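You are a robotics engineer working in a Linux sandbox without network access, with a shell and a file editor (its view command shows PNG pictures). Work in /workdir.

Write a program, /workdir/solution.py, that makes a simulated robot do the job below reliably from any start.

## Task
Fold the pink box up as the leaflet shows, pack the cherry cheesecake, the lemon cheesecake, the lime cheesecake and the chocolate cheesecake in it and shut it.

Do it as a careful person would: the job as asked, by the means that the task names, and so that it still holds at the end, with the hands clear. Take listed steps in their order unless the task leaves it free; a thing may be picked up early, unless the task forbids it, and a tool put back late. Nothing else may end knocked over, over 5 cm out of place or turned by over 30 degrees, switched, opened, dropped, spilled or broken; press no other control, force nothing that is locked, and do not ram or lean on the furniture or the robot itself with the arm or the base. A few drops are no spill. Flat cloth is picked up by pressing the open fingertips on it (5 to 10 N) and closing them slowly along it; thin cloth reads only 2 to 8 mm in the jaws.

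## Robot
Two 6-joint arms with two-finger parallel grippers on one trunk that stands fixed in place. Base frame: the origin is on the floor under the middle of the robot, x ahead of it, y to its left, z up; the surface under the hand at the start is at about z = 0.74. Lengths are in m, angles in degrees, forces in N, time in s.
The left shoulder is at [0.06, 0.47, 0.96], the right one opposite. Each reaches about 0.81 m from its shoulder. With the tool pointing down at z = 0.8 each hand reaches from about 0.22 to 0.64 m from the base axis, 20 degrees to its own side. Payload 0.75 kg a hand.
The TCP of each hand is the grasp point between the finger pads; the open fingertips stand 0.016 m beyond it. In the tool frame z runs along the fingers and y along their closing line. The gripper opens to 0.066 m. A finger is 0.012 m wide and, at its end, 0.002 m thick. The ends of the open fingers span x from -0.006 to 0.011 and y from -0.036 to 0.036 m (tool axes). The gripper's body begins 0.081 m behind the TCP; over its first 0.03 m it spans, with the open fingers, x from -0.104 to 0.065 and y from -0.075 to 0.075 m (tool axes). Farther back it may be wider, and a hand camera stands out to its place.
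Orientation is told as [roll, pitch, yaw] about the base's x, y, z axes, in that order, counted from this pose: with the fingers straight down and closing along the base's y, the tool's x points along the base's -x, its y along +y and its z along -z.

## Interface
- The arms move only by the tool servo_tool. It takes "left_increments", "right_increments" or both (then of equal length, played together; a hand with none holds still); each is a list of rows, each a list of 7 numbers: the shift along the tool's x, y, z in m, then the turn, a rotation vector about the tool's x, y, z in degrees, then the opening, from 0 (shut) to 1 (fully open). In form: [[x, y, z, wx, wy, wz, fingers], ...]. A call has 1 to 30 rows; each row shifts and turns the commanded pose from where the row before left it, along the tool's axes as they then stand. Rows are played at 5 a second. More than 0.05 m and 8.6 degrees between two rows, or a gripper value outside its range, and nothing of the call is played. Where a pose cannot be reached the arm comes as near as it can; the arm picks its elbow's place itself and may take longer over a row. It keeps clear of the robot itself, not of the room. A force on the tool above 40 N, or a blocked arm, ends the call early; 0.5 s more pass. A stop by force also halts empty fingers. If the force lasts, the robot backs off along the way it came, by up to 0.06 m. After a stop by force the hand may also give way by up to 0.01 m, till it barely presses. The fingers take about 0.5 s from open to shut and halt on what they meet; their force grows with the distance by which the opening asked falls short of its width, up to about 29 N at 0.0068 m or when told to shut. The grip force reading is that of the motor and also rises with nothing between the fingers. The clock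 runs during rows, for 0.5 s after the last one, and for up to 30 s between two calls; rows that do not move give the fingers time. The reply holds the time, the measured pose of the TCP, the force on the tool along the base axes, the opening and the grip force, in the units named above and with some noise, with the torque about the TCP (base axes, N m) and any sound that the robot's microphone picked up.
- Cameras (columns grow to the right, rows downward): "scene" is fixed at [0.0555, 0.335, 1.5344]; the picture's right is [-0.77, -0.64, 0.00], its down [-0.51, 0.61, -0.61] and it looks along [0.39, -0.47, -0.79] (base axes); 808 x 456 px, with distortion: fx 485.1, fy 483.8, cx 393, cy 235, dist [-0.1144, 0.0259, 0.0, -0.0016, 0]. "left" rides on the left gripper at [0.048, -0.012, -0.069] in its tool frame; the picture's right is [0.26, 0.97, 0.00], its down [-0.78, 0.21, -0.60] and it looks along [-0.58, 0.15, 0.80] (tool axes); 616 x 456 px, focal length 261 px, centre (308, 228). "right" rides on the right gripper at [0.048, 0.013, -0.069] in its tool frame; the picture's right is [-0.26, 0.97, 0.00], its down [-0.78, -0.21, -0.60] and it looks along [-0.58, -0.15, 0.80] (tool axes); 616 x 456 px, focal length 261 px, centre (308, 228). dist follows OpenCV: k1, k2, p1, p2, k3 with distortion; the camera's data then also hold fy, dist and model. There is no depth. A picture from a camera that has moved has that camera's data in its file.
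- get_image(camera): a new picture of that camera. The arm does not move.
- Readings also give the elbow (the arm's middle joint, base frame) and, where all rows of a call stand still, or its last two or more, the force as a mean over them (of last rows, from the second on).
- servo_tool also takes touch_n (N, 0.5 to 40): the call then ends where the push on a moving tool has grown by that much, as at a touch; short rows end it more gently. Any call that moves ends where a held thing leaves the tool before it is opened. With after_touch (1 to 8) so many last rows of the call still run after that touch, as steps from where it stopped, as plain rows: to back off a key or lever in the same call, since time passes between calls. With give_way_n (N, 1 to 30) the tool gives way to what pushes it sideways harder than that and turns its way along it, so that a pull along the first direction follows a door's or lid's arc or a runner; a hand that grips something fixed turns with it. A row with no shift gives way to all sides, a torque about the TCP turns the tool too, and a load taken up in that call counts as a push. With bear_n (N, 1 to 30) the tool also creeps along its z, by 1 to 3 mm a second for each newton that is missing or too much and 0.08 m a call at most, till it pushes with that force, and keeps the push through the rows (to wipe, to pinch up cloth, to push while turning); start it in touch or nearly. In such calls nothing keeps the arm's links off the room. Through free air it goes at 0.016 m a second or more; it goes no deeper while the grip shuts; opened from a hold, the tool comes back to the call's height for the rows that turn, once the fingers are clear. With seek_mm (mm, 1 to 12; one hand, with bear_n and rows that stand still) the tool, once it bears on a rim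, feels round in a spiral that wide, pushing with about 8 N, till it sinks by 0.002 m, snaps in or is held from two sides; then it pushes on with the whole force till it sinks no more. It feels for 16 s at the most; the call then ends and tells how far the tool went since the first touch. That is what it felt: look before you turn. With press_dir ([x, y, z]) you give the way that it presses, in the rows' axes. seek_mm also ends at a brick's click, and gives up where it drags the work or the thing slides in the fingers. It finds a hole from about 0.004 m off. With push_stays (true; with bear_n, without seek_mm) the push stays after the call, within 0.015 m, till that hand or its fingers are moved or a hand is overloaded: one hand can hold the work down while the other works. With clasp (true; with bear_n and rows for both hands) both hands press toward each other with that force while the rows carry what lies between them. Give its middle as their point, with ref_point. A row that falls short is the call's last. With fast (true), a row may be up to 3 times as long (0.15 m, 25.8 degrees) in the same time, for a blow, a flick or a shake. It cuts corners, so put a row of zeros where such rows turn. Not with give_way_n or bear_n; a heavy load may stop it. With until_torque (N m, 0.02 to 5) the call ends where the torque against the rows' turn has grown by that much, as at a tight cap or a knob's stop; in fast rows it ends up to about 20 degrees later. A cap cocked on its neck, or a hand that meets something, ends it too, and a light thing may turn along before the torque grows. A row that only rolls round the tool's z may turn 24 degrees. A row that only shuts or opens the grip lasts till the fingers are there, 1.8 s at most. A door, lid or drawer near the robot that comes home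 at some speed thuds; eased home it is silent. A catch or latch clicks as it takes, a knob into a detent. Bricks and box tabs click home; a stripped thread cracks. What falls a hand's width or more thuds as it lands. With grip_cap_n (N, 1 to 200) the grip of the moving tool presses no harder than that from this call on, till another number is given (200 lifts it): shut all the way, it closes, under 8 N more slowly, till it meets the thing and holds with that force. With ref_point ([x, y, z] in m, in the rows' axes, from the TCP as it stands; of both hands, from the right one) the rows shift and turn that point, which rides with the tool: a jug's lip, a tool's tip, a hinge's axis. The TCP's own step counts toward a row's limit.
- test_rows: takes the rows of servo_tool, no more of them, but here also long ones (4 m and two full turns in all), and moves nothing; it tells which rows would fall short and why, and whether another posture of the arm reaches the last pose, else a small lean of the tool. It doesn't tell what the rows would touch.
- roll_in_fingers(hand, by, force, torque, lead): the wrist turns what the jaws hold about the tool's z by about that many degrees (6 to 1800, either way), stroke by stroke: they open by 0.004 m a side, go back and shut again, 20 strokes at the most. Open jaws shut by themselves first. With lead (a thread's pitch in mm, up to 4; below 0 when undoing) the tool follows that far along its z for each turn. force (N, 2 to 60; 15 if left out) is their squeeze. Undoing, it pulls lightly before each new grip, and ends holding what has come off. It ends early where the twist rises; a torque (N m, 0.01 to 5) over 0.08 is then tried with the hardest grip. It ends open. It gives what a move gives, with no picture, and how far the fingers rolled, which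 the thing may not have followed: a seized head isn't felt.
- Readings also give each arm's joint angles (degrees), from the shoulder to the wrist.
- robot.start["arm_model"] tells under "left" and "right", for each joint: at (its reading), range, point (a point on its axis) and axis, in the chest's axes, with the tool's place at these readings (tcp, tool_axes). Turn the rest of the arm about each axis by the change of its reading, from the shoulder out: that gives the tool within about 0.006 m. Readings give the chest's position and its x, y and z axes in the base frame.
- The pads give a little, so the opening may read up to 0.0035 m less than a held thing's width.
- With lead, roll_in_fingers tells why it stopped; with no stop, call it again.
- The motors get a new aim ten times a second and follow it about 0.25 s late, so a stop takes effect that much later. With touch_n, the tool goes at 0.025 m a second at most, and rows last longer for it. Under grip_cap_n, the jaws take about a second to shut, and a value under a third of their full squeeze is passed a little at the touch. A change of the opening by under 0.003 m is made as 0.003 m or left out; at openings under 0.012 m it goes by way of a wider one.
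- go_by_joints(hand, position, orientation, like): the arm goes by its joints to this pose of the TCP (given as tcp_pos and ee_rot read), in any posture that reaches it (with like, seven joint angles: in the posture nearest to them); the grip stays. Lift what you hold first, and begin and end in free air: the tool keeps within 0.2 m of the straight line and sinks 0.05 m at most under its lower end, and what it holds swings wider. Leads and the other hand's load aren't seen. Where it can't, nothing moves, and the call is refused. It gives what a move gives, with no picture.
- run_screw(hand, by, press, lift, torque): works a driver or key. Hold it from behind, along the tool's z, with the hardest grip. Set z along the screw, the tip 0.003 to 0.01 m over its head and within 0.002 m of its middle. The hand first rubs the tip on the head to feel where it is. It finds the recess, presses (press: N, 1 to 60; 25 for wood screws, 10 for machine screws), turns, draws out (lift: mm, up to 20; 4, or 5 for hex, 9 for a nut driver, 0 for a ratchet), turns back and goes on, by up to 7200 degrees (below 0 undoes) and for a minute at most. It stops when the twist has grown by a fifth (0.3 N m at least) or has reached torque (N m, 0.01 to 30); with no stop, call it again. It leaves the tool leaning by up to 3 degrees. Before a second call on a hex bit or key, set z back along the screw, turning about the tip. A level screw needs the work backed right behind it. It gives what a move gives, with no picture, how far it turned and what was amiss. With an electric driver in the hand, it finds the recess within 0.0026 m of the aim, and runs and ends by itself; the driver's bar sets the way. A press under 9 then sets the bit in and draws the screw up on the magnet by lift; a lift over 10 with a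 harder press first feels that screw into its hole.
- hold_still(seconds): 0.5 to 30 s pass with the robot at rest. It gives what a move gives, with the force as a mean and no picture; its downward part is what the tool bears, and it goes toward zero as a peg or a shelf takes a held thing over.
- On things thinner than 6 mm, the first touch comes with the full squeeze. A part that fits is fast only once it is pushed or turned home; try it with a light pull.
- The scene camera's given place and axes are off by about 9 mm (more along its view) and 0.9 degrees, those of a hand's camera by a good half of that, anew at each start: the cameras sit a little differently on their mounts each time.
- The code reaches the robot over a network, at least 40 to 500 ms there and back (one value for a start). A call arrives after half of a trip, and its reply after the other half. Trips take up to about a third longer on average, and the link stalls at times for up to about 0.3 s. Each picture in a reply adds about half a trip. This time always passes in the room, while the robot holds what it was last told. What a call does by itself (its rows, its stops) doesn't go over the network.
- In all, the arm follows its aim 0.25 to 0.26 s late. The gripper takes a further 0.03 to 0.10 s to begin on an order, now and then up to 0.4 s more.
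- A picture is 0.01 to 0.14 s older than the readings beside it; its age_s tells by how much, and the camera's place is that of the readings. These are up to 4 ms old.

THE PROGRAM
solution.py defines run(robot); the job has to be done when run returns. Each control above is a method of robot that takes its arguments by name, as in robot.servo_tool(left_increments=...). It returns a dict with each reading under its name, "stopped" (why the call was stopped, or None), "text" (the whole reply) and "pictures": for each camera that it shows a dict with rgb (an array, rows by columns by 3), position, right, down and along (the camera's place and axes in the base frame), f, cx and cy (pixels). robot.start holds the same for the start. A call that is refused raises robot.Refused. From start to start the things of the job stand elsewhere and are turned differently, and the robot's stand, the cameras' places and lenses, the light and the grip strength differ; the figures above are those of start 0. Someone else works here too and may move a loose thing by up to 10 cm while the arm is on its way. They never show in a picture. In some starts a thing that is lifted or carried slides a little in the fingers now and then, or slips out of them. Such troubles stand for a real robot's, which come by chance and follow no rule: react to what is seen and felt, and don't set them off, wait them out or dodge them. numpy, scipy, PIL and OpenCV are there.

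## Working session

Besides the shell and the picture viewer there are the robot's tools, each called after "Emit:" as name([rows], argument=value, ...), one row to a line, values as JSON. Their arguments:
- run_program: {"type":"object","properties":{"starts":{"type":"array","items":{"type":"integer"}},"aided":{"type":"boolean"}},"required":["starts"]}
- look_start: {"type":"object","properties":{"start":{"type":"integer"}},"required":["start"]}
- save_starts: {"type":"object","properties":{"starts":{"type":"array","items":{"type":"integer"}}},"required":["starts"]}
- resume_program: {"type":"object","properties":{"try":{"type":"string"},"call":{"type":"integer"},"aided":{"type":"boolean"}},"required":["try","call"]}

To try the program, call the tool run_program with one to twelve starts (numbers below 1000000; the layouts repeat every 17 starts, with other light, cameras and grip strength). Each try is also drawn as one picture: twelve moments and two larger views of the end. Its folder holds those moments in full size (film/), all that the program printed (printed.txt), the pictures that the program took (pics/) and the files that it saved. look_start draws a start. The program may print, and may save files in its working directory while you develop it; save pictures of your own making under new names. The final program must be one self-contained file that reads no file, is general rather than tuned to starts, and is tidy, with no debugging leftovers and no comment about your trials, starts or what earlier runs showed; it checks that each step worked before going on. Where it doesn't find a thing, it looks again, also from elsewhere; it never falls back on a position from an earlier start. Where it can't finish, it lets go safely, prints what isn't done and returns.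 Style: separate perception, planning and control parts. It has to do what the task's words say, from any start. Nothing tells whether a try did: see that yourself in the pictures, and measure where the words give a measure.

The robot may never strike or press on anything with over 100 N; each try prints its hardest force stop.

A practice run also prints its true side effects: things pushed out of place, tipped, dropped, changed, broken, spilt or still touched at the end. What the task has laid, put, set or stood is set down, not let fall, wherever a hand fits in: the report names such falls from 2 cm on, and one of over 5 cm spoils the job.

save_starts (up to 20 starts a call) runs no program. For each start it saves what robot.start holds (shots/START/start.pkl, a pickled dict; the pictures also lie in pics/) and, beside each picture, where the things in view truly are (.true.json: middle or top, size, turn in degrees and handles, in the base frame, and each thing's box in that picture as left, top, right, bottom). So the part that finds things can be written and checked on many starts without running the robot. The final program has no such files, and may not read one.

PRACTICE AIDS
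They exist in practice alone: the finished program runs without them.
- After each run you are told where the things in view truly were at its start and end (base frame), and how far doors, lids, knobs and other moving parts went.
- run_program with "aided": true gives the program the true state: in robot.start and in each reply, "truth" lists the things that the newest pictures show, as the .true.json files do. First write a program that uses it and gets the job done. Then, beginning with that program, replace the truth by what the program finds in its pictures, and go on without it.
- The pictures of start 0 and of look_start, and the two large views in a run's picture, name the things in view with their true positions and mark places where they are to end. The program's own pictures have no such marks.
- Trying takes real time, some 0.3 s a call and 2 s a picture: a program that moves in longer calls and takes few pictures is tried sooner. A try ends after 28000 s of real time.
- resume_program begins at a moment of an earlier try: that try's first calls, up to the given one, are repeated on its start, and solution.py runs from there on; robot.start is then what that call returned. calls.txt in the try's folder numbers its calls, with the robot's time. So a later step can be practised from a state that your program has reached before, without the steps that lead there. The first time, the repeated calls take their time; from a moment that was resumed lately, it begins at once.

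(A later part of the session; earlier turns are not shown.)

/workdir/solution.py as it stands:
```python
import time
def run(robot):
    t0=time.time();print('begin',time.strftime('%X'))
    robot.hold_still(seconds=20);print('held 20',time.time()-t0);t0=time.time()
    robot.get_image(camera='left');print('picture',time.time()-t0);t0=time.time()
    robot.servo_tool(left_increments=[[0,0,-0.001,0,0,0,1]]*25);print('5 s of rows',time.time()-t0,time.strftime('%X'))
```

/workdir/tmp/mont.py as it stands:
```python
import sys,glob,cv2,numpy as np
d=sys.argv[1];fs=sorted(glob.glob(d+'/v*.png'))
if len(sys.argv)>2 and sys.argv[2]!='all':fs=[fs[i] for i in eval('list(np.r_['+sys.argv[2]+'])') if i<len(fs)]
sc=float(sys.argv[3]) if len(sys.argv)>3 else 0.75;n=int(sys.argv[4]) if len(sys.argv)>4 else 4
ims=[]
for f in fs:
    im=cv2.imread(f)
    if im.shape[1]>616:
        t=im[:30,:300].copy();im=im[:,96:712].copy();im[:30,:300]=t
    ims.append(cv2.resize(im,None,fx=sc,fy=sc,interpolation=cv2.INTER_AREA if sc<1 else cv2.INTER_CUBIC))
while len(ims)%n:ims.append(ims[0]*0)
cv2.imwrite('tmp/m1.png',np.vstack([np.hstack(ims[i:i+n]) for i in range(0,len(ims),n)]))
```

```bash
cd /workdir; cat src/job.py
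```

```text
from dev import *
from cakes import *
UP=np.array([0.,0,1]);BLADE=1.75
def rest_angle(deg,held=0):return max(0,(0.60+0.06*min(1,held/30)**0.6)*(deg-12))
class Crease:
    """a fold whose parent lies flat: plane geometry (mm) of a hand that stands on the parent and pinches the panel's edge"""
    def __init__(s,name,hinge,out,length,sign,tilt=45,inset=26,lip=0):
        s.lip=lip;s.first=41 if lip else 26;s.flat=5;s.hinges=[name,'top'] if lip else [name];s.name=name;s.hinge=np.array([*hinge,0.]);s.out=np.array([*out,0.]);s.L=length;s.sign=sign;s.tilt=tilt;s.inset=inset
    def deg(s,w):return sum(w.deg(n) for n in s.hinges)
    def rest(s,fold,held=0):return rest_angle(fold-10*(s.lip>0),held)
    def corners(s,d,fold,roll):
        """panel corners from the standing finger: along the closing line, and up the fingers"""
        e=np.array([cosd(fold),sind(fold)]);n=np.array([e[1],-e[0]])*1.5
        X=np.array([n,s.L*e+n,s.L*e-n])+[d+BLADE+s.lip*cosd(fold/2),s.lip*sind(fold/2)-1.5]
        return X@[cosd(roll),sind(roll)]-BLADE,X@[-sind(roll),cosd(roll)]
    def width(s,d,fold,roll):
        a,b=s.corners(d,fold,roll);w=(a-np.maximum(b,0)*tand(5))[1:].max()
        return max(w,np.interp(0,b[:2],a[:2])) if b[1]>0 else w
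    def roll(s,d,fold,depth):
        """roll at which the edge stands this far up the closing finger"""
        R=np.arange(-2,s.tilt+.1,.5);return float(np.interp(-depth,[-s.corners(d,fold,r)[1][1] for r in R],R))
    def key(s,box,d,roll,w,lift=0,press=0,ask=None,rows=0,brace=0):
        c=s.out*cosd(roll)+UP*sind(roll);at=np.array([0,-s.sign*(w/2+BLADE)/1000,0])
        T=box@grip_pose((s.hinge-s.out*(d+BLADE)+UP*(3+lift))/1000,s.out*sind(roll)-UP*cosd(roll),s.sign*c,at)
        return Key(T,(w if ask is None else ask)/1000,-press*UP-brace*box[:3,:3]@s.out,at,rows)
CREASES={c.name:c for c in(Crease('sideL',(-81.5,0),(-1,0),49.2,-1,48,20),Crease('sideR',(81.5,0),(1,0),49.2,1,48,20),
    Crease('wingL',(-77.1,217),(-1,0),40.4,-1),Crease('wingR',(77.1,217),(1,0),40.4,1),
    Crease('flap',(0,276.2),(0,1),40.8,1),Crease('inner',(0,-128.3),(0,-1),47.7,1,42,16,6.5))}
class Grasp:
    """a hold on a panel's two faces: the fingertips' point and the fingers' direction in the flat blank (mm)"""
    def __init__(s,name,point,way,sign):
        s.name=name;s.local=grip_pose((point[0]/1000,point[1]/1000,CARD/2),(*way,0),(0,0,sign))
    def pose(s,box,ang,off=0,**deg):
        ang=ang.copy()
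        for n,v in deg.items():ang[IDX[n]]=np.radians(v)
        return box@frames(ang)[0][IDX[s.name]]@s.local@pose(p=(0,0,-off/1000))
def ear_grasp(name,lean=0):
    sx=1 if name[-1]=='R' else -1;sy=-1 if name[0]=='f' else 1
    return Grasp(name,(sx*107,sy*121),(-sx*cosd(lean),sy*sind(lean)),sy)
class Job:
    def __init__(s,rig):s.rig=rig;s.w=rig.w
    def see(s,name,tag='',reaches=(20,12,8,5,3,2.5)):return see(s.rig,name,tag,reaches=reaches)
    def tip(s,h,at=(0,0,0)):return apply(inv(s.w.box),apply(s.w.tool(h),TIP+at))*1e3
    def route(s,h,key,height=90):
        """keys up, across and down to a key, the wrist turning the way its range allows"""
        rig=s.rig;key=key if isinstance(key,Key) else Key(key);z=TABLE+height/1000;a=rig.arms[h]
        def raised(T):return pose(T[:3,:3],T[:3,3]+UP*max(0,z-apply(T,TIP)[2]))
        A,Z=raised(rig.goal[h]),raised(key.T);qa=rig.joints(h,A,a.aim);qb=rig.posture(h,Z);n=int(np.abs(qb-qa).max()/0.7)+1;keys=[A]
        for t in np.arange(1,n)/n:
            R=a.kin.fk(qa+(qb-qa)*t+s.w.offset(h,qa))[:3,:3];keys.append(Key(pose(R,apply(A,TIP)*(1-t)+apply(Z,TIP)*t-R@TIP),key.width))
        return keys+[Key(Z,key.width),key]
    def travel(s,h,key,height=90):return s.rig.move(free=True,turn=8,**{h:s.route(h,key,height)})
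    def stand(s,c,d,roll,w,press):
        """set the standing finger down; returns the box frame as felt"""
        rig=s.rig;h='right';B=s.w.box
        rig.move(right=c.key(B,d,roll,w,7),step=0.015,free=True);rig.settle(h)
        rig.move(right=[c.key(B,d,roll,w,1),c.key(B,d,roll,w,0,5)],step=0.003)
        B=pose(B[:3,:3],B[:3,3]+np.clip(rig.error(h),-.004,.004));rig.rebase(h,c.key(B,d,roll,w).T)
        rig.move(right=c.key(B,d,roll,w,0,press))
        return B
    def pinch(s,c,target,held=0,press=22):
        """one pinch of a panel's edge, rolled inward as far as the hold allows"""
        rig=s.rig;h='right';arm=rig.arms[h]
        def start():
            f=max(0,c.deg(s.w));r=-2.8 if f<c.flat else max(-1,(f-40)*0.45);return f,r,min(c.inset,(62-c.width(0,f,r))/cosd(r))
        f0,r0,d=start();s.travel(h,c.key(s.w.box,d,r0,66,c.L*sind(f0)+25));s.see(h,c.name)
        f0,r0,d=start();B=s.stand(c,d,r0,66,press);depth=c.corners(d,f0,r0)[1][1]
        def key(f,r,press=press,**k):return c.key(B,d,r,c.width(d,f,r),0,press,**k)
        if f0-r0<22:
            rig.move(right=key(f0,r0,ask=0,rows=4,brace=2),rest=3,opts=dict(grip_cap_n=11 if f0<c.flat else 8));plan=[(f0,r0)]
            for f in np.arange(f0+5,(c.first if f0<c.flat else target)+.1,5):
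                if plan[-1][1]<min(44,c.tilt-1):plan.append((f,c.roll(d,f,depth)))
            rig.move(right=[key(f,r,ask=0,brace=3) for f,r in plan[1:]]);f,r=plan[-1];show(rig,h,f'{f:.0f} {r:.0f} w {c.width(d,f,r):.1f}');rig.look(h);print(truth(rig))
            rest=c.rest(f);back=[p for p in plan[::-2] if p[0]>rest];rig.move(right=[key(f,r,16,ask=0,brace=2) for f,r in back])
        else:
            plan=[];last=66
            for f in np.arange(f0,target+.1,1.):
                r=np.interp(f,(f0,min(target,c.tilt+90)),(r0,min(c.tilt,target-50)));w=c.width(d,f,r)
                if w<last-3.3:plan.append((f,r));last=w
            if target-plan[-1][0]>3:plan.append((target,r))
            rig.move(right=[key(f,r,ask=c.width(d,f,r)-(1 if f<r+85 else 2+(f-r-85)/8),brace=2) for f,r in plan],turn=4,opts=dict(grip_cap_n=200));f,r=plan[-1];show(rig,h,f'{f:.0f} {r:.0f} w {c.width(d,f,r):.1f}');rig.look(h);print(truth(rig))
            if held:rig.take(rig.robot.hold_still(seconds=held))
            rest=c.rest(f,held);back=[p for p in plan[::-2][1:] if p[0]>rest] or plan[:1];rig.move(right=[key(f,r,14) for f,r in back])
        f,r=back[-1];w=c.width(d,f,r);r2=max(0,min(r,rest-60));w2=min(66,c.width(d,rest,r2)+12)
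        w=min(66,max(w,arm.width*1000)+4);w2=max(w,w2)
        rig.move(right=[c.key(B,d,r,w,0,6,rows=2),c.key(B,d,r,w,4),c.key(B,d,r2,w2,9,rows=3),c.key(B,d,r2,w2,65)],step=0.015,opts=dict(grip_cap_n=200))
        s.w.expect(c.name,rest,8);s.w.nudge(0.008,0.03)
    def survey(s,at=(0,60,170)):
        s.travel('right',Key(B(s.rig,at,(0,0,-1),(1,0,0)),OPEN));s.see('right','survey',(30,20,12,8,5,3,2.5))
    def fold(s,c,target,held,least):
        for i in range(5):
            if c.deg(s.w)>least:break
            s.pinch(c,target,held);s.survey((0,c.hinge[1]+60,170))
    def slide(s,goal,side):
        """take a standing side by its faces and slide the box to a pose"""
        rig=s.rig;h='right';c=CREASES[side]
        def grip(box,lift=0):
            f=s.w.deg(side);e=c.out*cosd(f)+UP*sind(f)
            return box@grip_pose((c.hinge+e*(22+lift)+UP*1.5)/1000,-e,c.sign*(c.out*sind(f)-UP*cosd(f)))
        s.travel(h,Key(grip(s.w.box,50),0.04));s.see(h,'grip');B0=s.w.box
        rig.move(right=grip(B0),step=0.012,free=True);rig.settle(h,0.002);rig.move(right=Key(rig.goal[h],0,rows=3),opts=dict(grip_cap_n=200))
        a=np.r_[B0[:2,3],s.w.x[BX+3]];n=int(max(np.linalg.norm(goal[:2]-a[:2])/0.01,abs(goal[2]-a[2])/0.05))+1
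        boxes=[pose(rot([0,0,b[2]]),[b[0],b[1],TABLE]) for b in np.linspace(a,goal,n+1)[1:]]
        rig.move(right=[grip(b) for b in boxes])
        rig.move(right=[Key(grip(boxes[-1]),0.04,rows=3),grip(boxes[-1],60)],step=0.015)
        s.w.x[[BX,BX+1,BX+3]]=goal;s.w.nudge(0.008,0.05)
    def left_key(s,tip,lean,force=(0,0,0),width=0):
        t,psi=lean;z=rot([0,0,np.radians(psi)])@[0,sind(t),-cosd(t)];at=np.array([0.005,0,0])
        return Key(B(s.rig,tip,z,(-cosd(psi),-sind(psi),0),at),width,s.w.box[:3,:3]@force,at)
    def hold(s,tip=(0,-168,3),press=20,leans=((32,0),(40,0),(42,10),(45,20),(50,25))):
        rig=s.rig;h='left';tip=np.array(tip,float)
        lean=next(l for l in leans if rig.reaches(h,[s.left_key(tip,l).T]));print('lean',lean)
        s.travel(h,s.left_key(tip+[0,0,60],lean,width=OPEN),120);p=rig.look(h);print('fingers',s.w.fit_fingers(p),s.w.fit_box([p],(40,30,20,12,8,5,3,2.5)));snap(rig,p,'left')
        rig.move(left=s.left_key(tip+[0,0,10],lean),step=0.015,free=True);rig.settle(h,0.002)
        rig.move(left=[s.left_key(tip,lean,(0,0,-4)),s.left_key(tip,lean,(0,0,-press))],step=0.004);show(rig,h,'holds')
    def twist(s,g,target,fixed={},held=0,gap=26,approach=45,height=90,via={}):
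        """grip a panel by its faces, fold it to the target and ease it back to where it rests"""
        rig=s.rig;h='right';w=s.w;n=g.name
        s.travel(h,Key(g.pose(w.box,w.ang,approach),gap/1000),height);s.see(h,n);f0=w.deg(n);B=w.box;ang=w.ang.copy()
        rig.move(right=g.pose(B,ang),step=0.012,free=True);rig.settle(h,0.002);rig.move(right=Key(rig.goal[h],0,rows=3),opts=dict(grip_cap_n=200));show(rig,h,'grip')
        rest=rest_angle(target,held)
        def at(f,off=0,t=0):return g.pose(B,ang,off,**{n:f},**fixed,**{k:w.deg(k)+(v-w.deg(k))*t for k,v in via.items()})
        rig.move(right=[at(f0+(target-f0)*t,0,t) for t in np.linspace(0,1,int((target-f0)/7)+2)]);show(rig,h,target);w.expect(n,target,1);snap(rig,rig.look(h));print(truth(rig))
        for t in range(0,held,30):rig.take(rig.robot.hold_still(seconds=min(30,held-t)))
        rig.move(right=[at(rest+(target-rest)*t,0,t) for t in np.linspace(1,0,int((target-rest)/7)+2)[1:]]+[Key(at(rest),0.02,rows=3),at(rest,approach)],step=0.012)
        w.expect(n,rest,5);w.nudge(0.004,0.03)
    def let_go(s,h,lift=70):
        rig=s.rig;T=rig.goal[h];rig.move(step=0.015,**{h:[Key(T),pose(T[:3,:3],T[:3,3]+UP*lift/1000)]})
    def pin(s,tip=(0,10,3),lean=18,press=19):
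        """hold the box down with both right fingertips"""
        rig=s.rig;h='right';tip=np.array(tip,float);z=(0,-sind(lean),-cosd(lean));at=np.array([-0.005,0,0])
        def key(up,f=0):return Key(B(rig,tip+UP*up,z,(-1,0,0),at),0.05,-f*UP,at)
        s.travel(h,key(70),110);s.see(h,'pin')
        rig.move(right=key(8),step=0.015,free=True);rig.settle(h,0.002);rig.move(right=[key(0,4),key(0,press)],step=0.004);show(rig,h,'pins')
    def jaw_key(s,box,y,z,tilt,w,finger,x=0,force=(0,0),ask=None,rows=0):
        """left jaws in the box's lengthwise plane, the tip of the lower (-1) or upper (1) finger at y, z"""
        at=np.array([0,-finger*w/2000,0]);T=box@grip_pose(np.array([x,y,z])/1000,(0,sind(tilt),-cosd(tilt)),(0,-cosd(tilt),-sind(tilt)),at)
        return Key(T,(w if ask is None else ask)/1000,box[:3,:3]@[0,*force],at,rows)
    def peek(s,tag,cam='right',h='left'):
        show(s.rig,h,tag);snap(s.rig,s.rig.look(cam),tag);print('    ',truth(s.rig))
    def raise_front(s):
        rig=s.rig;h='left';w=s.w;k=lambda y,z,**o:s.jaw_key(box,y,z,32,56,-1,**o);box=w.box
        s.travel(h,k(-195,50),110);p=rig.look(h);print('fingers',w.fit_fingers(p),w.fit_box([p],(40,30,20,12,8,5,3,2.5)));snap(rig,p,'left');box=w.box
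        rig.move(left=k(-190,6),step=0.015,free=True);rig.settle(h,0.002)
        rig.move(left=[k(-165,5,force=(1,0)),k(-130,7,force=(2,0)),k(-104,26,force=(3,1)),k(-85,40,force=(3,0))],step=0.007);s.peek('up')
        rig.move(left=[k(-100,36),k(-125,42),k(-165,80),k(-210,75)],step=0.012);s.peek('off')
        w.expect('front',42,6)
    def roll_front(s):
        rig=s.rig;h='left';w=s.w;box=w.box
        def k(y,z,tilt,ww,force=(0,0),less=0):
            for tilt in range(tilt,48,2):
                key=s.jaw_key(box,y,z,tilt,ww,1,force=force,ask=ww-less)
                if rig.reaches(h,[key.T]):break
            return key
        rig.move(left=[k(-160,70,45,50),k(-145,72,45,50)],step=0.012,free=True)
        rig.move(left=[k(-108,87,45,50,(1,0)),k(-72,90,45,50,(2,-1)),k(-50,78,45,56,(2,-2)),k(-47,65,45,56,(1,-3))],step=0.007,rest=10);s.peek('peck')
        rig.move(left=[k(-52,78,45,56),k(-75,90,45,56),k(-100,90,45,56)],step=0.01);s.peek('back')
        rig.move(left=[k(-80,84,45,54,(1,-1)),k(-62,73,45,54,(1,-2)),k(-58,60,45,54,(0,-3))],step=0.006);s.peek('level')
        rig.move(left=[k(-58,49,40,46,(0,-5)),k(-59,40,36,40,(0,-6))],step=0.004);s.peek('-35')
        rig.move(left=[k(-58,35,32,32,(0,-6),2),k(-58,30,30,26,(0,-6),3)],step=0.004);s.peek('146')
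    def wall_key(s,box,z,tilt,width,x=0,y=-75.75,rows=0,force=(0,0)):
        T=box@grip_pose(np.array([x,y,z])/1000,(0,sind(tilt),-cosd(tilt)),(0,-cosd(tilt),-sind(tilt)));return Key(T,width/1000,box[:3,:3]@[0,*force],rows=rows)
    def draw_in(s):
        rig=s.rig;h='left';w=s.w;box=w.box
        s.let_go('right',90)
        new=box@pose(p=(0,-0.075,0));mid=box@pose(p=(0,-0.04,0))
        rig.move(left=[s.wall_key(mid,27,18,17,y=-72),s.wall_key(new,22,9,14,y=-73)],step=0.008,turn=3,opts=dict(grip_cap_n=200));w.x[BX:BX+2]=new[:2,3];w.nudge(0.004,0.02)
        w.expect('front',90,1);w.expect('top',45,3);w.expect('inner',120,3);w.expect('sideL',87,2);w.expect('sideR',87,2)
    def ridge_key(s,box,y,z,force=(0,0),x=-55,lean=68):
        at=np.array([0.0085,0,-0.01]);return Key(box@grip_pose(np.array([x,y,z])/1000,(0,-sind(lean),-cosd(lean)),(1,0,0),at),0,box[:3,:3]@[0,*force],at)
    def lock(s):
        rig=s.rig;w=s.w;box=w.box;kl=lambda ww,**o:s.wall_key(box,20,6,ww,**o);k=lambda *a:s.ridge_key(box,*a)
        rig.move(left=kl(0,rows=3),rest=3);rig.move(left=kl(0,rows=2),rest=3,opts=dict(grip_cap_n=10));s.peek('sq')
        print(gaps(rig,'right',k(-76,55).T,0),rig.reaches('right',[k(-76,55).T]))
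        s.travel('right',k(-10,100),140)
        rig.move(right=[k(-77,75),k(-77,63)],step=0.012,free=True);rig.settle('right',0.002);rig.text=''
        rig.move(right=[k(-77,55,(0,-5)),k(-76,52,(1,-15)),k(-75,50,(2,-24))],step=0.002,rest=3);s.peek('pressed',h='right')
        for i in range(3):
            if 'click' in rig.text:break
            rig.move(left=kl(0,rows=3),rest=3,opts=dict(grip_cap_n=3));s.peek('light',h='right')
            if 'click' in rig.text:break
            rig.move(left=kl(0,rows=3),rest=3,opts=dict(grip_cap_n=200))
        rig.move(right=[k(-74,56),k(-70,75),k(0,110)],step=0.012);s.peek('right off')
        for n,v in dict(front=90,top=83,inner=97,sideL=89,sideR=89,fearL=90,fearR=90).items():w.expect(n,v,0.5)
    def chain_key(s,box,back,lid,off=0):
        F=frames(angles(back=back,lid=lid))[0][IDX['lid']];tip=apply(F,(0,0.292,-off/1000))
        return Key(box@grip_pose(tip,(0,-1,-1),(-1,0,0)),0)
    def raise_back(s,tip=15):
        rig=s.rig;w=s.w
        rig.move(left=s.wall_key(w.box,22,6,25,rows=3),opts=dict(grip_cap_n=200))
        s.travel('right',Key(B(rig,(0,250,150),(0,-.4,-1),(-1,0,0)),0),140);w.nudge(.005,.03);s.see('right','lid');box=w.box
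        rig.move(left=s.wall_key(box,22,6,0,rows=3),rest=2)
        def tilted(a):
            R=rot([np.radians(a),0,0]);p=np.array([0,-0.0805,0]);return box@pose(R,p-R@p)
        def low(y,z):return Key(B(rig,(0,y,z),(0,-1,-1),(-1,0,0)),0)
        rig.move(right=[low(345,110),low(345,30)],free=True)
        rig.move(left=[s.wall_key(tilted(a),22,6,0) for a in(3,6,9)]);s.peek('tilted')
        rig.move(right=low(288,22),step=0.012);s.peek('under')
        rig.move(left=[s.wall_key(tilted(a),22,6,0) for a in(6,3,0)],right=[s.chain_key(box,a,0) for a in(10,15,20)],step=0.015)
        rig.move(right=[s.chain_key(box,a,8) for a in range(20,91,7)]);s.peek('90')
        rig.move(right=[s.chain_key(box,91,a) for a in(15,22,30)],rest=15);s.peek('120')
        rig.move(right=[s.chain_key(box,91,a) for a in(20,10)]+[s.chain_key(box,a,5) for a in range(85,29,-8)]+[low(350,125),low(350,260)]);s.peek('off')
        w.expect('back',45,8);w.expect('lid',8,6)
    def pin_left(s,tip=(0,-15,3),lean=20,press=15):
        rig=s.rig;h='left';tip=np.array(tip,float)
        def key(up,f=0):return s.left_key(tip+UP*up,(lean,0),-f*UP,0.06)
        s.travel(h,key(70),110);s.see(h,'pin')
        rig.move(left=key(8),step=0.015,free=True);rig.settle(h,0.002);rig.move(left=[key(0,4),key(0,press)],step=0.004);show(rig,h,'pins')
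    def shift(s,goal):
        rig=s.rig;w=s.w
        def key(box,z,ww,**o):return next(k for k in(s.wall_key(box,z,t,ww,**o) for t in range(3,30,2)) if rig.reaches('left',[k.T]))
        s.travel('left',key(w.box,85,36),90);s.see('left','wall');box=w.box
        rig.move(left=key(box,24,36),step=0.015,free=True);rig.settle('left',0.002);rig.move(left=key(box,24,0,rows=3),opts=dict(grip_cap_n=8))
        a=w.x[[BX,BX+1,BX+3]];boxes=[pose(rot([0,0,b[2]]),[b[0],b[1],TABLE]) for b in np.linspace(a,goal,6)[1:]]
        rig.move(left=[key(b,24,0) for b in boxes],step=0.01)
        rig.move(left=[key(boxes[-1],24,36,rows=3),key(boxes[-1],100,36)],step=0.015,opts=dict(grip_cap_n=200));w.x[[BX,BX+1,BX+3]]=goal;w.nudge(0.006,0.04);s.see('left','shifted')
    def cakes(s):
        rig=s.rig;s.travel('left',Key(lean_pose((0.40,0.10,TABLE+0.2),0,0),OPEN),200);p=rig.look('left');s.w.fit_fingers(p);print(s.w.fit_box([p]));C=s.w.camera('left',p.q)[0];snap(rig,p)
        found={flavour(c):np.r_[xy,TABLE+BOARD_H+CAKE_H] for sc,xy,c in find_cakes(p,C,TABLE+BOARD_H+CAKE_H)}
        for n,v in found.items():print(n,(v*1e3),fit_rim(p,C,v)[0]*1e3,s.true(n))
        return found
    def true(s,n):return [(np.array(t['centre'])*1e3,t['tilt']) for t in s.rig.truth or [] if t['name'].startswith(n)]
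    def least_tilt(s,point,az):
        return next((t for t in range(0,60,2) if s.rig.reaches('left',[lean_pose(point,t,az),lean_pose(point+UP*0.07,t,az)])),None)
    def pack(s,name,top,spot):
        rig=s.rig;w=s.w;h='left';sink=0.0115
        az=np.degrees(np.arctan2(top[1]-0.47,top[0]-0.06));t1=s.least_tilt(top-UP*sink,az)
        def place():return apply(w.box,np.r_[spot,3+21]/1000)-UP*sink
        az2=np.degrees(w.x[BX+3])+90;t2=s.least_tilt(place(),az2);most=22 if spot[1]<0 else 31
        t2=max(t2,min(most,t1));t1=max(t1,t2);print(name,'tilts',t1,t2)
        s.travel(h,Key(lean_pose(top+UP*0.05,t1,az),OPEN),100);p=rig.look(h);C=w.camera(h,p.q)[0]
        f=find_cakes(p,C,top[2],top[:2]-0.06,top[:2]+0.06);xy=min(f,key=lambda c:np.linalg.norm(c[1]-top[:2]))[1]
        top,q=fit_rim(p,C,np.r_[xy,top[2]]);print(' seen',top*1e3,q,s.true(name));snap(rig,p,name)
        rig.move(left=[lean_pose(top+UP*0.015,t1,az)],step=0.015,free=True);rig.settle(h,0.0015)
        rig.move(left=[lean_pose(top-UP*sink,t1,az)],step=0.008,free=True);print(' err',rig.error(h)*1e3)
        rig.move(left=Key(rig.goal[h],0,rows=3),rest=8,opts=dict(grip_cap_n=4));show(rig,h,'grip')
        rig.move(left=lean_pose(top+UP*0.062,t1,az),step=0.015);s.peek('lifted','left');print(s.true(name))
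        s.travel(h,lean_pose(place()+UP*0.065,t2,az2),80);s.see(h,'over');print(s.true(name))
        rig.move(left=lean_pose(place()+UP*0.03,t2,az2),step=0.012,free=True);rig.settle(h,0.0015)
        rig.move(left=lean_pose(place(),t2,az2),step=0.008);s.peek('down','left');print(s.true(name))
        rig.move(left=Key(rig.goal[h],0.055,rows=3));rig.move(left=lean_pose(place()+UP*0.075,t2,az2),step=0.012);s.see(h,'left');print(s.true(name),place()*1e3)
    def lid_point(s,back,lid,x,along,depth):return apply(frames(angles(back=back,lid=lid))[0][IDX['lid']],np.array([x,128.3+along,depth])/1000)
    def scoop_key(s,box,tip):
        return Key(box@grip_pose(tip,(0,-1,-1),(-1,0,0),(0,-0.033,0)),OPEN)
    def corner_key(s,box,lid,wing=None,along=108,back=90):
        """right jaws across the lid's far corner: one tip on the lid's outside, the other beside or on the wing"""
        A=s.lid_point(back,lid,-42,along,0);d=23
        Bp=s.lid_point(back,lid,-103,along,20) if wing is None else s.lid_point(back,lid,-77.1-d*cosd(wing)-1.5*sind(wing),along,1.5+d*sind(wing)-1.5*cosd(wing))
        c=unit(Bp-A);z=unit((0.5,-0.2,-0.85));z=unit(z-c*(z@c));ww=min(OPEN,np.linalg.norm(Bp-A))
        return Key(box@grip_pose(A,z,c,(0,-ww/2,0)),ww)
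    def poke_key(s,box,lid,wing,out=0,along=105,back=90):
        d=23;p=s.lid_point(back,lid,77.1+d*cosd(wing)+1.5*sind(wing)+out,along,1.5+d*sind(wing)-1.5*cosd(wing));z=unit((-0.5,0.3,-0.8))
        c=p-s.lid_point(back,lid,p[0]*1000-30,along,0);c=unit(c-z*(z@c))
        return Key(box@grip_pose(p,z,-c,(0,-0.03,0)),0.06)
    def raise_lid(s):
        rig=s.rig;w=s.w
        s.travel('right',Key(B(rig,(0,300,240),(0,-.6,-1),(-1,0,0)),OPEN),240);s.see('right','lid');box=w.box;b0,l0=w.deg('back'),w.deg('lid')
        tip=lambda b,l,along=128,depth=-12:s.lid_point(b,l,-42,along,depth);end=tip(b0,l0,148,0)
        rig.move(right=[s.scoop_key(box,end+[0,.06,.1]),s.scoop_key(box,end+[0,.04,-.055]),s.scoop_key(box,end+[0,-.02,-.055])],free=True);s.peek('under',h='right')
        rig.move(right=[s.scoop_key(box,tip(b,l0,128,-12*(90-b)/60)) for b in np.linspace(b0,90,9)]+[s.scoop_key(box,tip(90,25,122,0))],step=0.015)
        rig.move(right=s.corner_key(box,25),turn=5);w.expect('back',89,3);w.expect('lid',26,4);s.see('right','up');show(rig,'right')
    def wings_in(s):
        rig=s.rig;w=s.w
        k=s.poke_key(w.box,25,56,14);s.travel('left',Key(k.T@pose(p=(0,0,-0.05)),k.width),240);s.see('left','wing');box=w.box
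        rig.move(left=[s.poke_key(box,25,56,12),s.poke_key(box,25,56,6)],right=s.corner_key(box,25),step=0.012,free=True);rig.settle('left',0.002);rig.settle('right',0.002)
        Ws=(62,75,90,106)
        rig.move(left=[s.poke_key(box,25,W) for W in Ws],right=[s.corner_key(box,25,W) for W in Ws],turn=20,opts=dict(grip_cap_n=200));s.both('squeezed')
        for Ls in((30,35,40),(45,50,55),(60,64,68)):
            b=lambda L:2.5
            rig.move(left=[s.poke_key(box,L,106,along=105+b(L)) for L in Ls],right=[s.corner_key(box,L,106,108+b(L)) for L in Ls]);s.both(Ls[-1])
        rig.move(left=[s.poke_key(box,68,106,9),s.poke_key(box,68,106,17)],right=[s.corner_key(box,68,70),s.corner_key(box,68)],step=0.02,turn=20);s.both('released')
        rig.move(left=pose(p=(0,0.03,0.06))@rig.goal['left'],right=pose(p=(0,0,0.06))@rig.goal['right']);s.both('off')
    def push_key(s,box,back,lid,along=122,depth=0,force=0):
        lean=float(np.interp(back+lid,(130,165),(45,20)));n=np.array([0,sind(back+lid),-cosd(back+lid)]);x=np.array([0,-cosd(lean),sind(lean)])
        at=np.array([-0.005*np.clip(4*n@x,-1,1),0,0])
        return Key(box@grip_pose(s.lid_point(back,lid,0,along,depth),(0,-sind(lean),-cosd(lean)),(-1,0,0),at),OPEN,-force*box[:3,:3]@n,at)
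    def guide_key(s,box,slope,flap,d,off=0,force=0,tilt=45,back=86,width=28):
        F=frames(angles(back=back,lid=180-slope-back,flap=flap))[0][IDX['flap']];p=apply(F,np.array([0,276.2+d,-off])/1000)*1000
        return s.jaw_key(box,p[1],p[2],tilt,width,-1,force=force*F[1:3,2])
    def top_key(s,box,slope,tilt,width,force=0,off=0,along=128,back=86):
        p=s.lid_point(back,180-slope-back,0,along,-off)*1000
        return s.jaw_key(box,p[1],p[2],tilt,width,1,force=(0,-force))
    def swing_lid(s):
        rig=s.rig;w=s.w
        s.travel('right',Key(B(rig,(0,300,240),(0,-.6,-1),(-1,0,0)),OPEN),240);s.see('right','lid');s.see('left');box=w.box;b0,l0=w.deg('back'),w.deg('lid')
        end=s.lid_point(b0,l0,0,148,0);low=lambda d:Key(box@grip_pose(end+d,(0,-1,-1),(-1,0,0)),OPEN)
        rig.move(right=[low([0,.06,.1]),low([0,.05,-.05]),low([0,-.015,-.05])],free=True)
        rig.move(right=[s.push_key(box,b,l0,128,-12*(90-b)/60) for b in np.linspace(b0,90,9)],step=0.015)
        rig.move(right=[s.push_key(box,90,l,np.interp(l,(10,67),(128,62)),0,l/22) for l in np.linspace(18,67,8)],step=0.01)
        w.expect('back',89,2);w.expect('lid',67,4);w.nudge(0.005,0.02);s.see('left','swung');show(rig,'right')
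    def tuck(s):
        rig=s.rig;w=s.w;box=w.box;g=lambda *a,**k:s.guide_key(box,*a,**k);t=lambda *a,**k:s.top_key(box,*a,**k)
        s.travel('left',g(23,55,22,30,back=90),150);s.see('left','flap');box=w.box
        rig.move(left=g(23,55,22,8,back=90),step=0.015,free=True);rig.settle('left',0.002);rig.move(left=g(23,60,22),step=0.005);s.both('touch')
        back=lambda y,z,f=0:Key(box@grip_pose(np.array([0,y,z])/1000,(0,-1,-1),(-1,0,0),(0.005,0,0)),OPEN,box[:3,:3]@[0,-f,0])
        rig.move(right=[s.push_key(box,90,67,62,-25),back(100,90),back(94,38)],free=True);rig.settle('right',0.002);rig.move(right=back(84,38,1),step=0.005);s.both('backed')
        rig.move(left=[g(23,p,22,0,(p-55)/20) for p in(70,80,90,100,106)],right=back(84,38,2.5),step=0.005);s.both('bent')
        rig.move(left=[g(a,np.interp(a,(12,17),(100,106)),22,0,2.5) for a in(20,17,14,12)]);s.both('in')
        rig.move(left=[t(11,30,30,2),t(10,10,32,2),t(9,3,32,2)],turn=5);s.both('rolled')
        rig.move(left=[t(5,3,32,3),t(1,3,32,5),t(0,3,32,12)],step=0.004,rest=10);s.both('shut')
        rig.move(left=[t(0,3,32,0,5),t(0,3,32,0,50)],right=back(110,70),step=0.006);s.both('free')
        s.travel('left',Key(lean_pose((0.335,0.04,TABLE+0.17),30,-90),OPEN),120);rig.take(rig.robot.hold_still(seconds=20));s.both('later')
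    def both(s,tag):
        rig=s.rig;show(rig,'left',tag);show(rig,'right',tag);p=rig.look('scene');t=rig.truth;p=rig.look('left');rig.truth=t+rig.truth;cheat(rig);snap(rig,p,str(tag));print('    ',truth(rig))
def lean_pose(point,tilt,az):
    d=np.array([cosd(az),sind(az),0]);return grip_pose(point,d*sind(tilt)-UP*cosd(tilt),np.cross(UP,d),(0,0,-0.005))
def wing_grasp(name,sign,lean=20):
    sx=1 if name[-1]=='R' else -1;return Grasp(name,(sx*109,246),(-sx*sind(lean),-cosd(lean)),sign)
def flap_grasp(sign,lean=0):return Grasp('flap',(0,297),(-sind(lean),-cosd(lean)),sign)
```

```bash
cd /workdir; cat src/cakes.py src/dev.py; cat runs/046_start4/solution.py; cat o.sh
```

```text
from core import *
CAKE_R,CAKE_H,RIM_R,BOARD_H=0.024,0.0235,0.0228,0.01
def plan_view(pic,C,z,lo,hi,res):
    """log colours of a picture on a level plane, indexed by x and y, and where the plane is in view"""
    x,y=(np.arange(a,b,res) for a,b in zip(lo,hi));G=np.stack(np.meshgrid(x,y,[z],indexing='ij'),-1)[:,:,0]
    X=apply(inv(C),G);uv=pic.pixel(X);ok=(X[...,2]>0.02)&pic.inside(uv)&(np.abs(X[...,:2]).max(-1)<1.3*X[...,2])
    return G[...,:2],np.log(pic.at(pic.soft,uv)+6),ok&(pic.at(pic.robot.astype(np.float32),uv)<0.5)
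def find_cakes(pic,C,z,lo=(0.2,-0.25),hi=(0.7,0.32),res=0.001):
    """(score, middle, topping colour) of each cream ring at this height"""
    G,L,ok=plan_view(pic,C,z,lo,hi,res);g=cv2.GaussianBlur(L[...,1],(0,0),0.8);b=cv2.GaussianBlur(L[...,2],(0,0),2);n=32
    g,b,ok=(np.pad(a,n) for a in(g,b,ok));h,w=L.shape[:2]
    def at(a,r,t):i,j=n+round(r*np.cos(t)),n+round(r*np.sin(t));return a[i:i+h:2,j:j+w:2]
    total=0;count=0
    for t in np.arange(24)*np.pi/12:
        ring=np.max([at(g,r,t) for r in(19,21,23)],0);out=np.min([at(g,r,t) for r in(25,27,29)],0);v=at(ok,20,t)&at(ok,28,t)
        blue=np.max([at(b,r,t) for r in(19,21,23)],0)-at(b,11,t)
        total=total+v*np.clip(np.minimum(ring-out,blue)/0.25,-1,1);count=count+v
    score=cv2.GaussianBlur((total/np.maximum(count,20)).astype(np.float32),(0,0),1);found=[]
    while score.max()>0.5:
        i,j=np.unravel_index(score.argmax(),score.shape);top=np.median(L[max(0,2*i-9):2*i+10,max(0,2*j-9):2*j+10].reshape(-1,3),0)
        ring=np.median([L[np.clip(2*i+round(20.5*np.cos(t)),0,h-1),np.clip(2*j+round(20.5*np.sin(t)),0,w-1)] for t in np.arange(24)*np.pi/12],0)
        found.append((float(score[i,j]),G[2*i,2*j],top-ring));cv2.circle(score,(int(j),int(i)),20,0,-1)
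    return found
def find_board(views,res=0.004):
    """middle and turn of the blue-grey board"""
    E=0
    for pic,C in views:
        G,L,ok=plan_view(pic,C,TABLE+BOARD_H,(0.15,-0.2),(0.72,0.36),res);ok&=L[...,1]>np.median(L[...,1][ok])-0.7 if ok.any() else ok
        blue=2*L[...,2]-L[...,0]-L[...,1]-3*np.maximum(0,L[...,0]+L[...,2]-2*L[...,1]-0.15)
        if ok.sum()>3000:E=E+ok*np.clip((blue-np.percentile(blue[ok],35)-0.75)/0.3,-1,1)
    best=(-1,None,None);u=np.arange(-48,49)*res;X,Y=np.meshgrid(u,u,indexing='ij')
    for a in np.radians(np.arange(-60,61,2)):
        d=np.maximum(np.abs(X*np.cos(a)+Y*np.sin(a))-0.16,np.abs(Y*np.cos(a)-X*np.sin(a))-0.05);K=(d<0)*1.0-(d>0)*(d<0.016)
        S=cv2.filter2D(np.float32(E),-1,np.float32(K/np.sum(d<0)),borderType=cv2.BORDER_CONSTANT);i=np.unravel_index(S.argmax(),S.shape)
        if S[i]>best[0]:best=(float(S[i]),G[i],a)
    return best
def flavour(tint):
    """which cake has a topping of this colour, relative to its cream"""
    known={'cherry':(-0.25,-1.15,-1.0),'lemon':(0,-0.1,-1.25),'lime':(-0.5,-0.25,-1.2),'chocolate':(-1.1,-1.35,-1.4)}
    f=lambda c:np.array([2*(c[0]-c[1]),c[0]])
    return min(known,key=lambda k:np.linalg.norm(f(known[k])-f(tint)))
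def fit_rim(pic,C,top,up=np.array([0,0,1.]),height=0.004):
    """middle of a cake's top from the edge of its cream, and the share of the edge that was seen"""
    a=unit(np.cross(up,[1,0,0]));t=np.arange(60)*np.pi/30;D=np.cos(t)[:,None]*a+np.sin(t)[:,None]*np.cross(up,a);p=np.array(top,float);V=inv(C)
    green=np.ascontiguousarray(pic.soft[...,1]);W=np.diag(1/np.array([0.02,0.02,height])**2)
    for reach in(0.004,0.003,0.002,0.0015):
        r=np.arange(-reach-.001,reach+.00101,0.00025);uv=pic.pixel(apply(V,p+(RIM_R+r)[None,:,None]*D[:,None]));g=pic.at(green,uv)
        drop=(g[:,:-4]-g[:,4:])/(g.max(1,keepdims=True)+10);j=drop.argmax(1);k=np.arange(60);near=np.abs(np.arange(drop.shape[1])-j[:,None])<=3
        wt=np.clip(drop,0,None)**2*near+1e-9;off=wt@r[2:-2]/wt.sum(1)
        ok=(drop[k,j]>0.08)&pic.inside(uv).all(1)&(pic.at(pic.robot.astype(np.float32),uv).max(1)<0.5)
        ray=p+RIM_R*D-C[:3,3];J=D-up*(np.sum(ray*D,1)/(ray@up))[:,None];d=np.zeros(3)
        for it in range(5):
            u=ok/(1+((off-J@d)/(reach/3))**2)**2/0.001**2;d=np.linalg.solve(J.T@(J*u[:,None])+W,J.T@(u*off)-W@(p-top))
        p+=d
    return p,float(np.mean(ok&(np.abs(off-J@d)<0.0006)))
from core import *
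import sys
np.set_printoptions(precision=1,suppress=True,linewidth=200)
SHORT={'pink box right side':'sideR','pink box left side':'sideL','pink box right back ear':'bearR','pink box left back ear':'bearL','pink box right front ear':'fearR','pink box left front ear':'fearL','pink box back wall':'back','pink box front wall':'front','pink box inner wall':'inner','pink box wall top':'top','pink box lid':'lid','pink box lid flap':'flap','pink box right lid wing':'wingR','pink box left lid wing':'wingL'}
AB=dict(sideR='sR',sideL='sL',bearR='bR',bearL='bL',fearR='fR',fearL='fL',wingR='wR',wingL='wL',front='F',top='T',inner='I',back='B',lid='L',flap='P')
def brief(o):return ' '.join(f'{AB[n]}{o[n]:.0f}' for n in AB if n in o and abs(o[n])>2)
def truth(rig,tr=None):
    tr=tr or rig.truth or [];o={SHORT[t['name']]:t['now'] for t in tr if t['name'] in SHORT}
    b=[t for t in tr if t['name']=='pink box']
    return (f"T({b[0]['centre'][0]*1e3:.0f} {b[0]['centre'][1]*1e3:.0f} {b[0]['yaw']%360:.0f}{' tilt %d'%b[0]['tilt'] if b[0]['tilt'] else ''}) " if b else 'T ')+brief(o)
def est(rig):
    w=rig.w;return f"E({w.x[BX]*1e3:.0f} {w.x[BX+1]*1e3:.0f} {np.degrees(w.x[BX+3]):.0f}) "+brief({n:w.deg(n) for n in NAMES})
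def save(rig,name):
    r=rig.robot;rig.robot=None;pickle.dump(rig,open(f'{name}.pkl','wb'));rig.robot=r;print('saved',name,'call',rig.calls)
def load(robot,path):
    rig=pickle.load(open(path,'rb'));rig.robot=robot;return rig
class Tee:
    def __init__(s):s.f=open('out.txt','w')
    def write(s,t):s.f.write(t);s.f.flush()
    def flush(s):pass
if '/runs/' in os.getcwd():sys.stdout=Tee()
NPIC=[0]
def snap(rig,pic,tag=''):
    w=rig.w;C=inv(w.box)@w.camera(pic.name,pic.q)[0];o=draw(pic,C,w.ang,1)
    cv2.putText(o,f'{NPIC[0]} {tag}',(5,20),0,.6,(255,255,255),2);cv2.imwrite(f'v{NPIC[0]:02d}.png',o);NPIC[0]+=1
def see(rig,name,tag='',fit=True,reaches=(12,8,5,3,2.5)):
    p=rig.look(name);cheat(rig);n=rig.w.fit_box([p],reaches) if fit else None;snap(rig,p,tag);print(NPIC[0]-1,tag,name[0],'%d/%d'%n if fit else '',est(rig) if fit else '','|',truth(rig));return p
def tipb(rig,h,at=(0,0,0)):return apply(inv(rig.w.box),apply(rig.w.tool(h),TIP+at))*1e3
def ints(v):return '['+' '.join('%.0f'%x for x in v)+']'
def show(rig,h,tag='',at=(0,0,0)):
    R=rig.w.box[:3,:3];print(' ',tag,h[0],'tip',ints(tipb(rig,h,at)),'err',ints(rig.error(h)@R*1e3),'F',ints(rig.arms[h].force@R),'w %.1f sq %.0f'%(rig.arms[h].width*1e3,rig.arms[h].squeeze))
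def B(rig,tip,z,y,at=(0,0,0)):return rig.w.box@grip_pose(np.array(tip)/1000,z,y,at)
def survey(robot):
    st=robot.start;rig=Rig(robot,st);w=rig.w
    w.x[BX:BX+2]=0.43,-0.18;w.x[BX+3]=np.pi
    P=[w.shot(n,st['pictures'][n]) for n in('right','scene')]
    print('fingers',w.fit_fingers(P[0]));w.find_box(P);print(est(rig))
    print(w.fit_box(P,(30,20,12,8,5,3,2.5)),est(rig));rig.goal={h:w.tool(h) for h in HANDS}
    return rig
def resume(robot,path):
    rig=load(robot,path)
    for a in rig.arms.values():a.read(robot.start)
    return rig
def cheat(rig):
    w=rig.w
    for t in rig.truth or []:
        if t['name'] in SHORT and abs(w.deg(SHORT[t['name']])-t['now'])>1:w.expect(SHORT[t['name']],t['now'],0.7)
        if t['name']=='pink box' and np.linalg.norm(np.array(t['centre'][:2])-w.x[BX:BX+2])>0.011:
            print('  cheat pose');w.loosen(BX,.01,t['centre'][0]);w.loosen(BX+1,.01,t['centre'][1]);w.loosen(BX+3,.05,np.radians(t['yaw']%360))
import sys;sys.path.insert(0,'/workdir/src')
from job import *
def run(robot):
    rig=resume(robot,'/workdir/runs/045_start4/tucked.pkl');w=rig.w;j=Job(rig);h='left'
    w.nudge(.003,.01);j.see('left');box=w.box
    k=lambda z,f=0:Key(box@grip_pose(np.array([0,-73,z])/1000,(0,sind(3),-cosd(3)),(-1,0,0)),OPEN,-f*UP)
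    print(rig.reaches(h,[k(53).T]));j.travel(h,k(90));j.see(h);box=w.box
    rig.move(left=k(61),step=0.012,free=True);rig.settle(h);rig.move(left=[k(54,4),k(52,24)],step=0.003,rest=3);j.both('press')
    rig.take(robot.hold_still(seconds=25));j.both('held')
    rig.move(left=[k(54),k(100)],step=0.01);j.both('off')
    j.travel('left',Key(lean_pose((0.335,0.04,TABLE+0.17),30,-90),OPEN),120)
    for t in(3,10,30,30):rig.take(robot.hold_still(seconds=t));rig.look('left');print(t,truth(rig))
#!/bin/bash
d=$(ls -d /workdir/runs/* | tail -1); cd /workdir; cut -c1-${W:-210} $d/out.txt; [ -n "$1" ] && python3 tmp/mont.py $d "$@"; true
```

```bash
cd /workdir; for d in 018 022 029 030 032 035 040 042 043 045; do echo "== $d"; sed -n '3,$p' runs/${d}_start4/solution.py | cut -c1-260; done; cat tmp/mont.py
```

```text
== 018
def run(robot):
    rig=survey(robot);w=rig.w;j=Job(rig)
    rig.jump('left',grip_pose((0.33,0.2,1.0),(0,0,-1),(0,1,0)));rig.jump('right',B(rig,(0,100,170),(0,0,-1),(1,0,0)))
    j.see('right','',(40,30,20,12,8,5,3,2.5));save(rig,'a')
    for n in('sideL','sideR'):
        c=CREASES[n];j.lift_edge(c);save(rig,'b'+n);j.over_fold(c,150,5);save(rig,'c'+n)
== 022
def run(robot):
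    rig=resume(robot,'/workdir/runs/018_start4/a.pkl');w=rig.w;j=Job(rig);h='right';goal=np.array([0.405,-0.19,np.pi])
    j.fold(CREASES['sideL'],138,20,72);j.slide(goal,'sideL');j.survey();save(rig,'sideL')
    j.fold(CREASES['sideR'],138,20,72);save(rig,'sideR');j.hold();save(rig,'hold')
    for n in('fearR','fearL'):j.ear(n);j.survey((0,60,200))
== 029
def run(robot):
    rig=resume(robot,'/workdir/runs/022_start4/sideR.pkl');w=rig.w;j=Job(rig);h='right'
    for n,t in(('sideL',146),('sideR',152)):j.pinch(CREASES[n],t,10);j.survey()
    j.slide(np.array([0.365,-0.175,np.pi]),'sideL');j.survey();j.hold((55,-168,3),14);save(rig,'hold')
    for n in('fearL','bearL','bearR','fearR'):
        if n=='bearR':j.let_go('left',20);j.hold((-55,-168,3),14)
        j.twist(ear_grasp(n,20 if n[0]=='f' else 10),158,{'side'+n[-1]:88},4)
    j.let_go('left',30);j.travel('left',j.left_key((0,-260,150),(30,0),width=OPEN),120);j.survey();save(rig,'ears')
    j.fold(CREASES['inner'],140,0,18);j.pin();save(rig,'pin')
    j.raise_front();save(rig,'front');j.roll_front();save(rig,'roll');snap(rig,rig.look('left'));snap(rig,rig.look('scene'))
== 030
def run(robot):
    rig=resume(robot,'/workdir/runs/029_start4/front.pkl');w=rig.w;j=Job(rig);h='right'
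    j.roll_front();save(rig,'roll');snap(rig,rig.look('left'));snap(rig,rig.look('scene'))
== 032
def run(robot):
    rig=resume(robot,'/workdir/runs/030_start4/roll.pkl');w=rig.w;j=Job(rig);h='right'
    j.draw_in();save(rig,'drawn');j.flatten();save(rig,'closed');snap(rig,rig.look('left'));snap(rig,rig.look('scene'))
== 035
def run(robot):
    rig=resume(robot,'/workdir/runs/032_start4/drawn.pkl');w=rig.w;j=Job(rig);h='left'
    j.lock();save(rig,'locked');j.raise_back();save(rig,'back');snap(rig,rig.look('scene'))
    rig.move(left=[j.wall_key(w.box,22,6,30,rows=3),j.wall_key(w.box,80,6,30)]);j.pin_left();save(rig,'pinned')
    j.travel('right',Key(B(rig,(0,300,260),(0,-.6,-1),(-1,0,0)),0),260);j.see('right','chain',(40,30,20,12,8,5,3,2.5));save(rig,'seen')
== 040
def run(robot):
    rig=resume(robot,'/workdir/runs/035_start4/seen.pkl');w=rig.w;j=Job(rig);h='left'
    def chain():w.loosen(AN+IDX['back'],.08);w.loosen(AN+IDX['lid'],.06)
    j.twist(wing_grasp('wingR',1,30),162,held=8,height=230);chain()
    j.twist(wing_grasp('wingL',-1,30),162,held=40,height=230);chain();save(rig,'wings')
    j.twist(flap_grasp(1,10),110,height=230,via=dict(back=8,lid=3));chain()
    j.travel('right',Key(B(rig,(0,300,260),(0,-.6,-1),(-1,0,0)),0),260);j.see('right','chain',(40,30,20,12,8,5,3,2.5));j.see('left');save(rig,'flap');snap(rig,rig.look('scene'))
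== 042
def run(robot):
    rig=resume(robot,'/workdir/runs/040_start4/flap.pkl');w=rig.w;j=Job(rig);h='left'
    j.let_go('left',90);j.shift(np.array([0.335,-0.10,np.pi]));found=j.cakes();found['chocolate']=2*found['lime']-found['lemon']
    for n,spot in zip(('cherry','lemon','lime','chocolate'),((-30,33),(30,33),(-30,-24),(30,-24))):j.pack(n,found[n],spot)
    j.travel('left',Key(lean_pose((0.335,0.04,TABLE+0.17),30,-90),OPEN),120);save(rig,'packed')
    j.swing_lid();save(rig,'swung');j.tuck();save(rig,'tucked')
== 043
def run(robot):
    rig=resume(robot,'/workdir/runs/042_start4/packed.pkl');w=rig.w;j=Job(rig);h='left'
    j.swing_lid();save(rig,'swung');j.tuck();save(rig,'tucked')
== 045
def run(robot):
    rig=resume(robot,'/workdir/runs/043_start4/swung.pkl');w=rig.w;j=Job(rig);h='left'
    j.tuck();save(rig,'tucked')
import sys,glob,cv2,numpy as np
d=sys.argv[1];fs=sorted(glob.glob(d+'/v*.png'))
if len(sys.argv)>2 and sys.argv[2]!='all':fs=[fs[i] for i in eval('list(np.r_['+sys.argv[2]+'])') if i<len(fs)]
sc=float(sys.argv[3]) if len(sys.argv)>3 else 0.75;n=int(sys.argv[4]) if len(sys.argv)>4 else 4
ims=[]
for f in fs:
    im=cv2.imread(f)
    if im.shape[1]>616:
        t=im[:30,:300].copy();im=im[:,96:712].copy();im[:30,:300]=t
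    ims.append(cv2.resize(im,None,fx=sc,fy=sc,interpolation=cv2.INTER_AREA if sc<1 else cv2.INTER_CUBIC))
while len(ims)%n:ims.append(ims[0]*0)
cv2.imwrite('tmp/m1.png',np.vstack([np.hstack(ims[i:i+n]) for i in range(0,len(ims),n)]))
```

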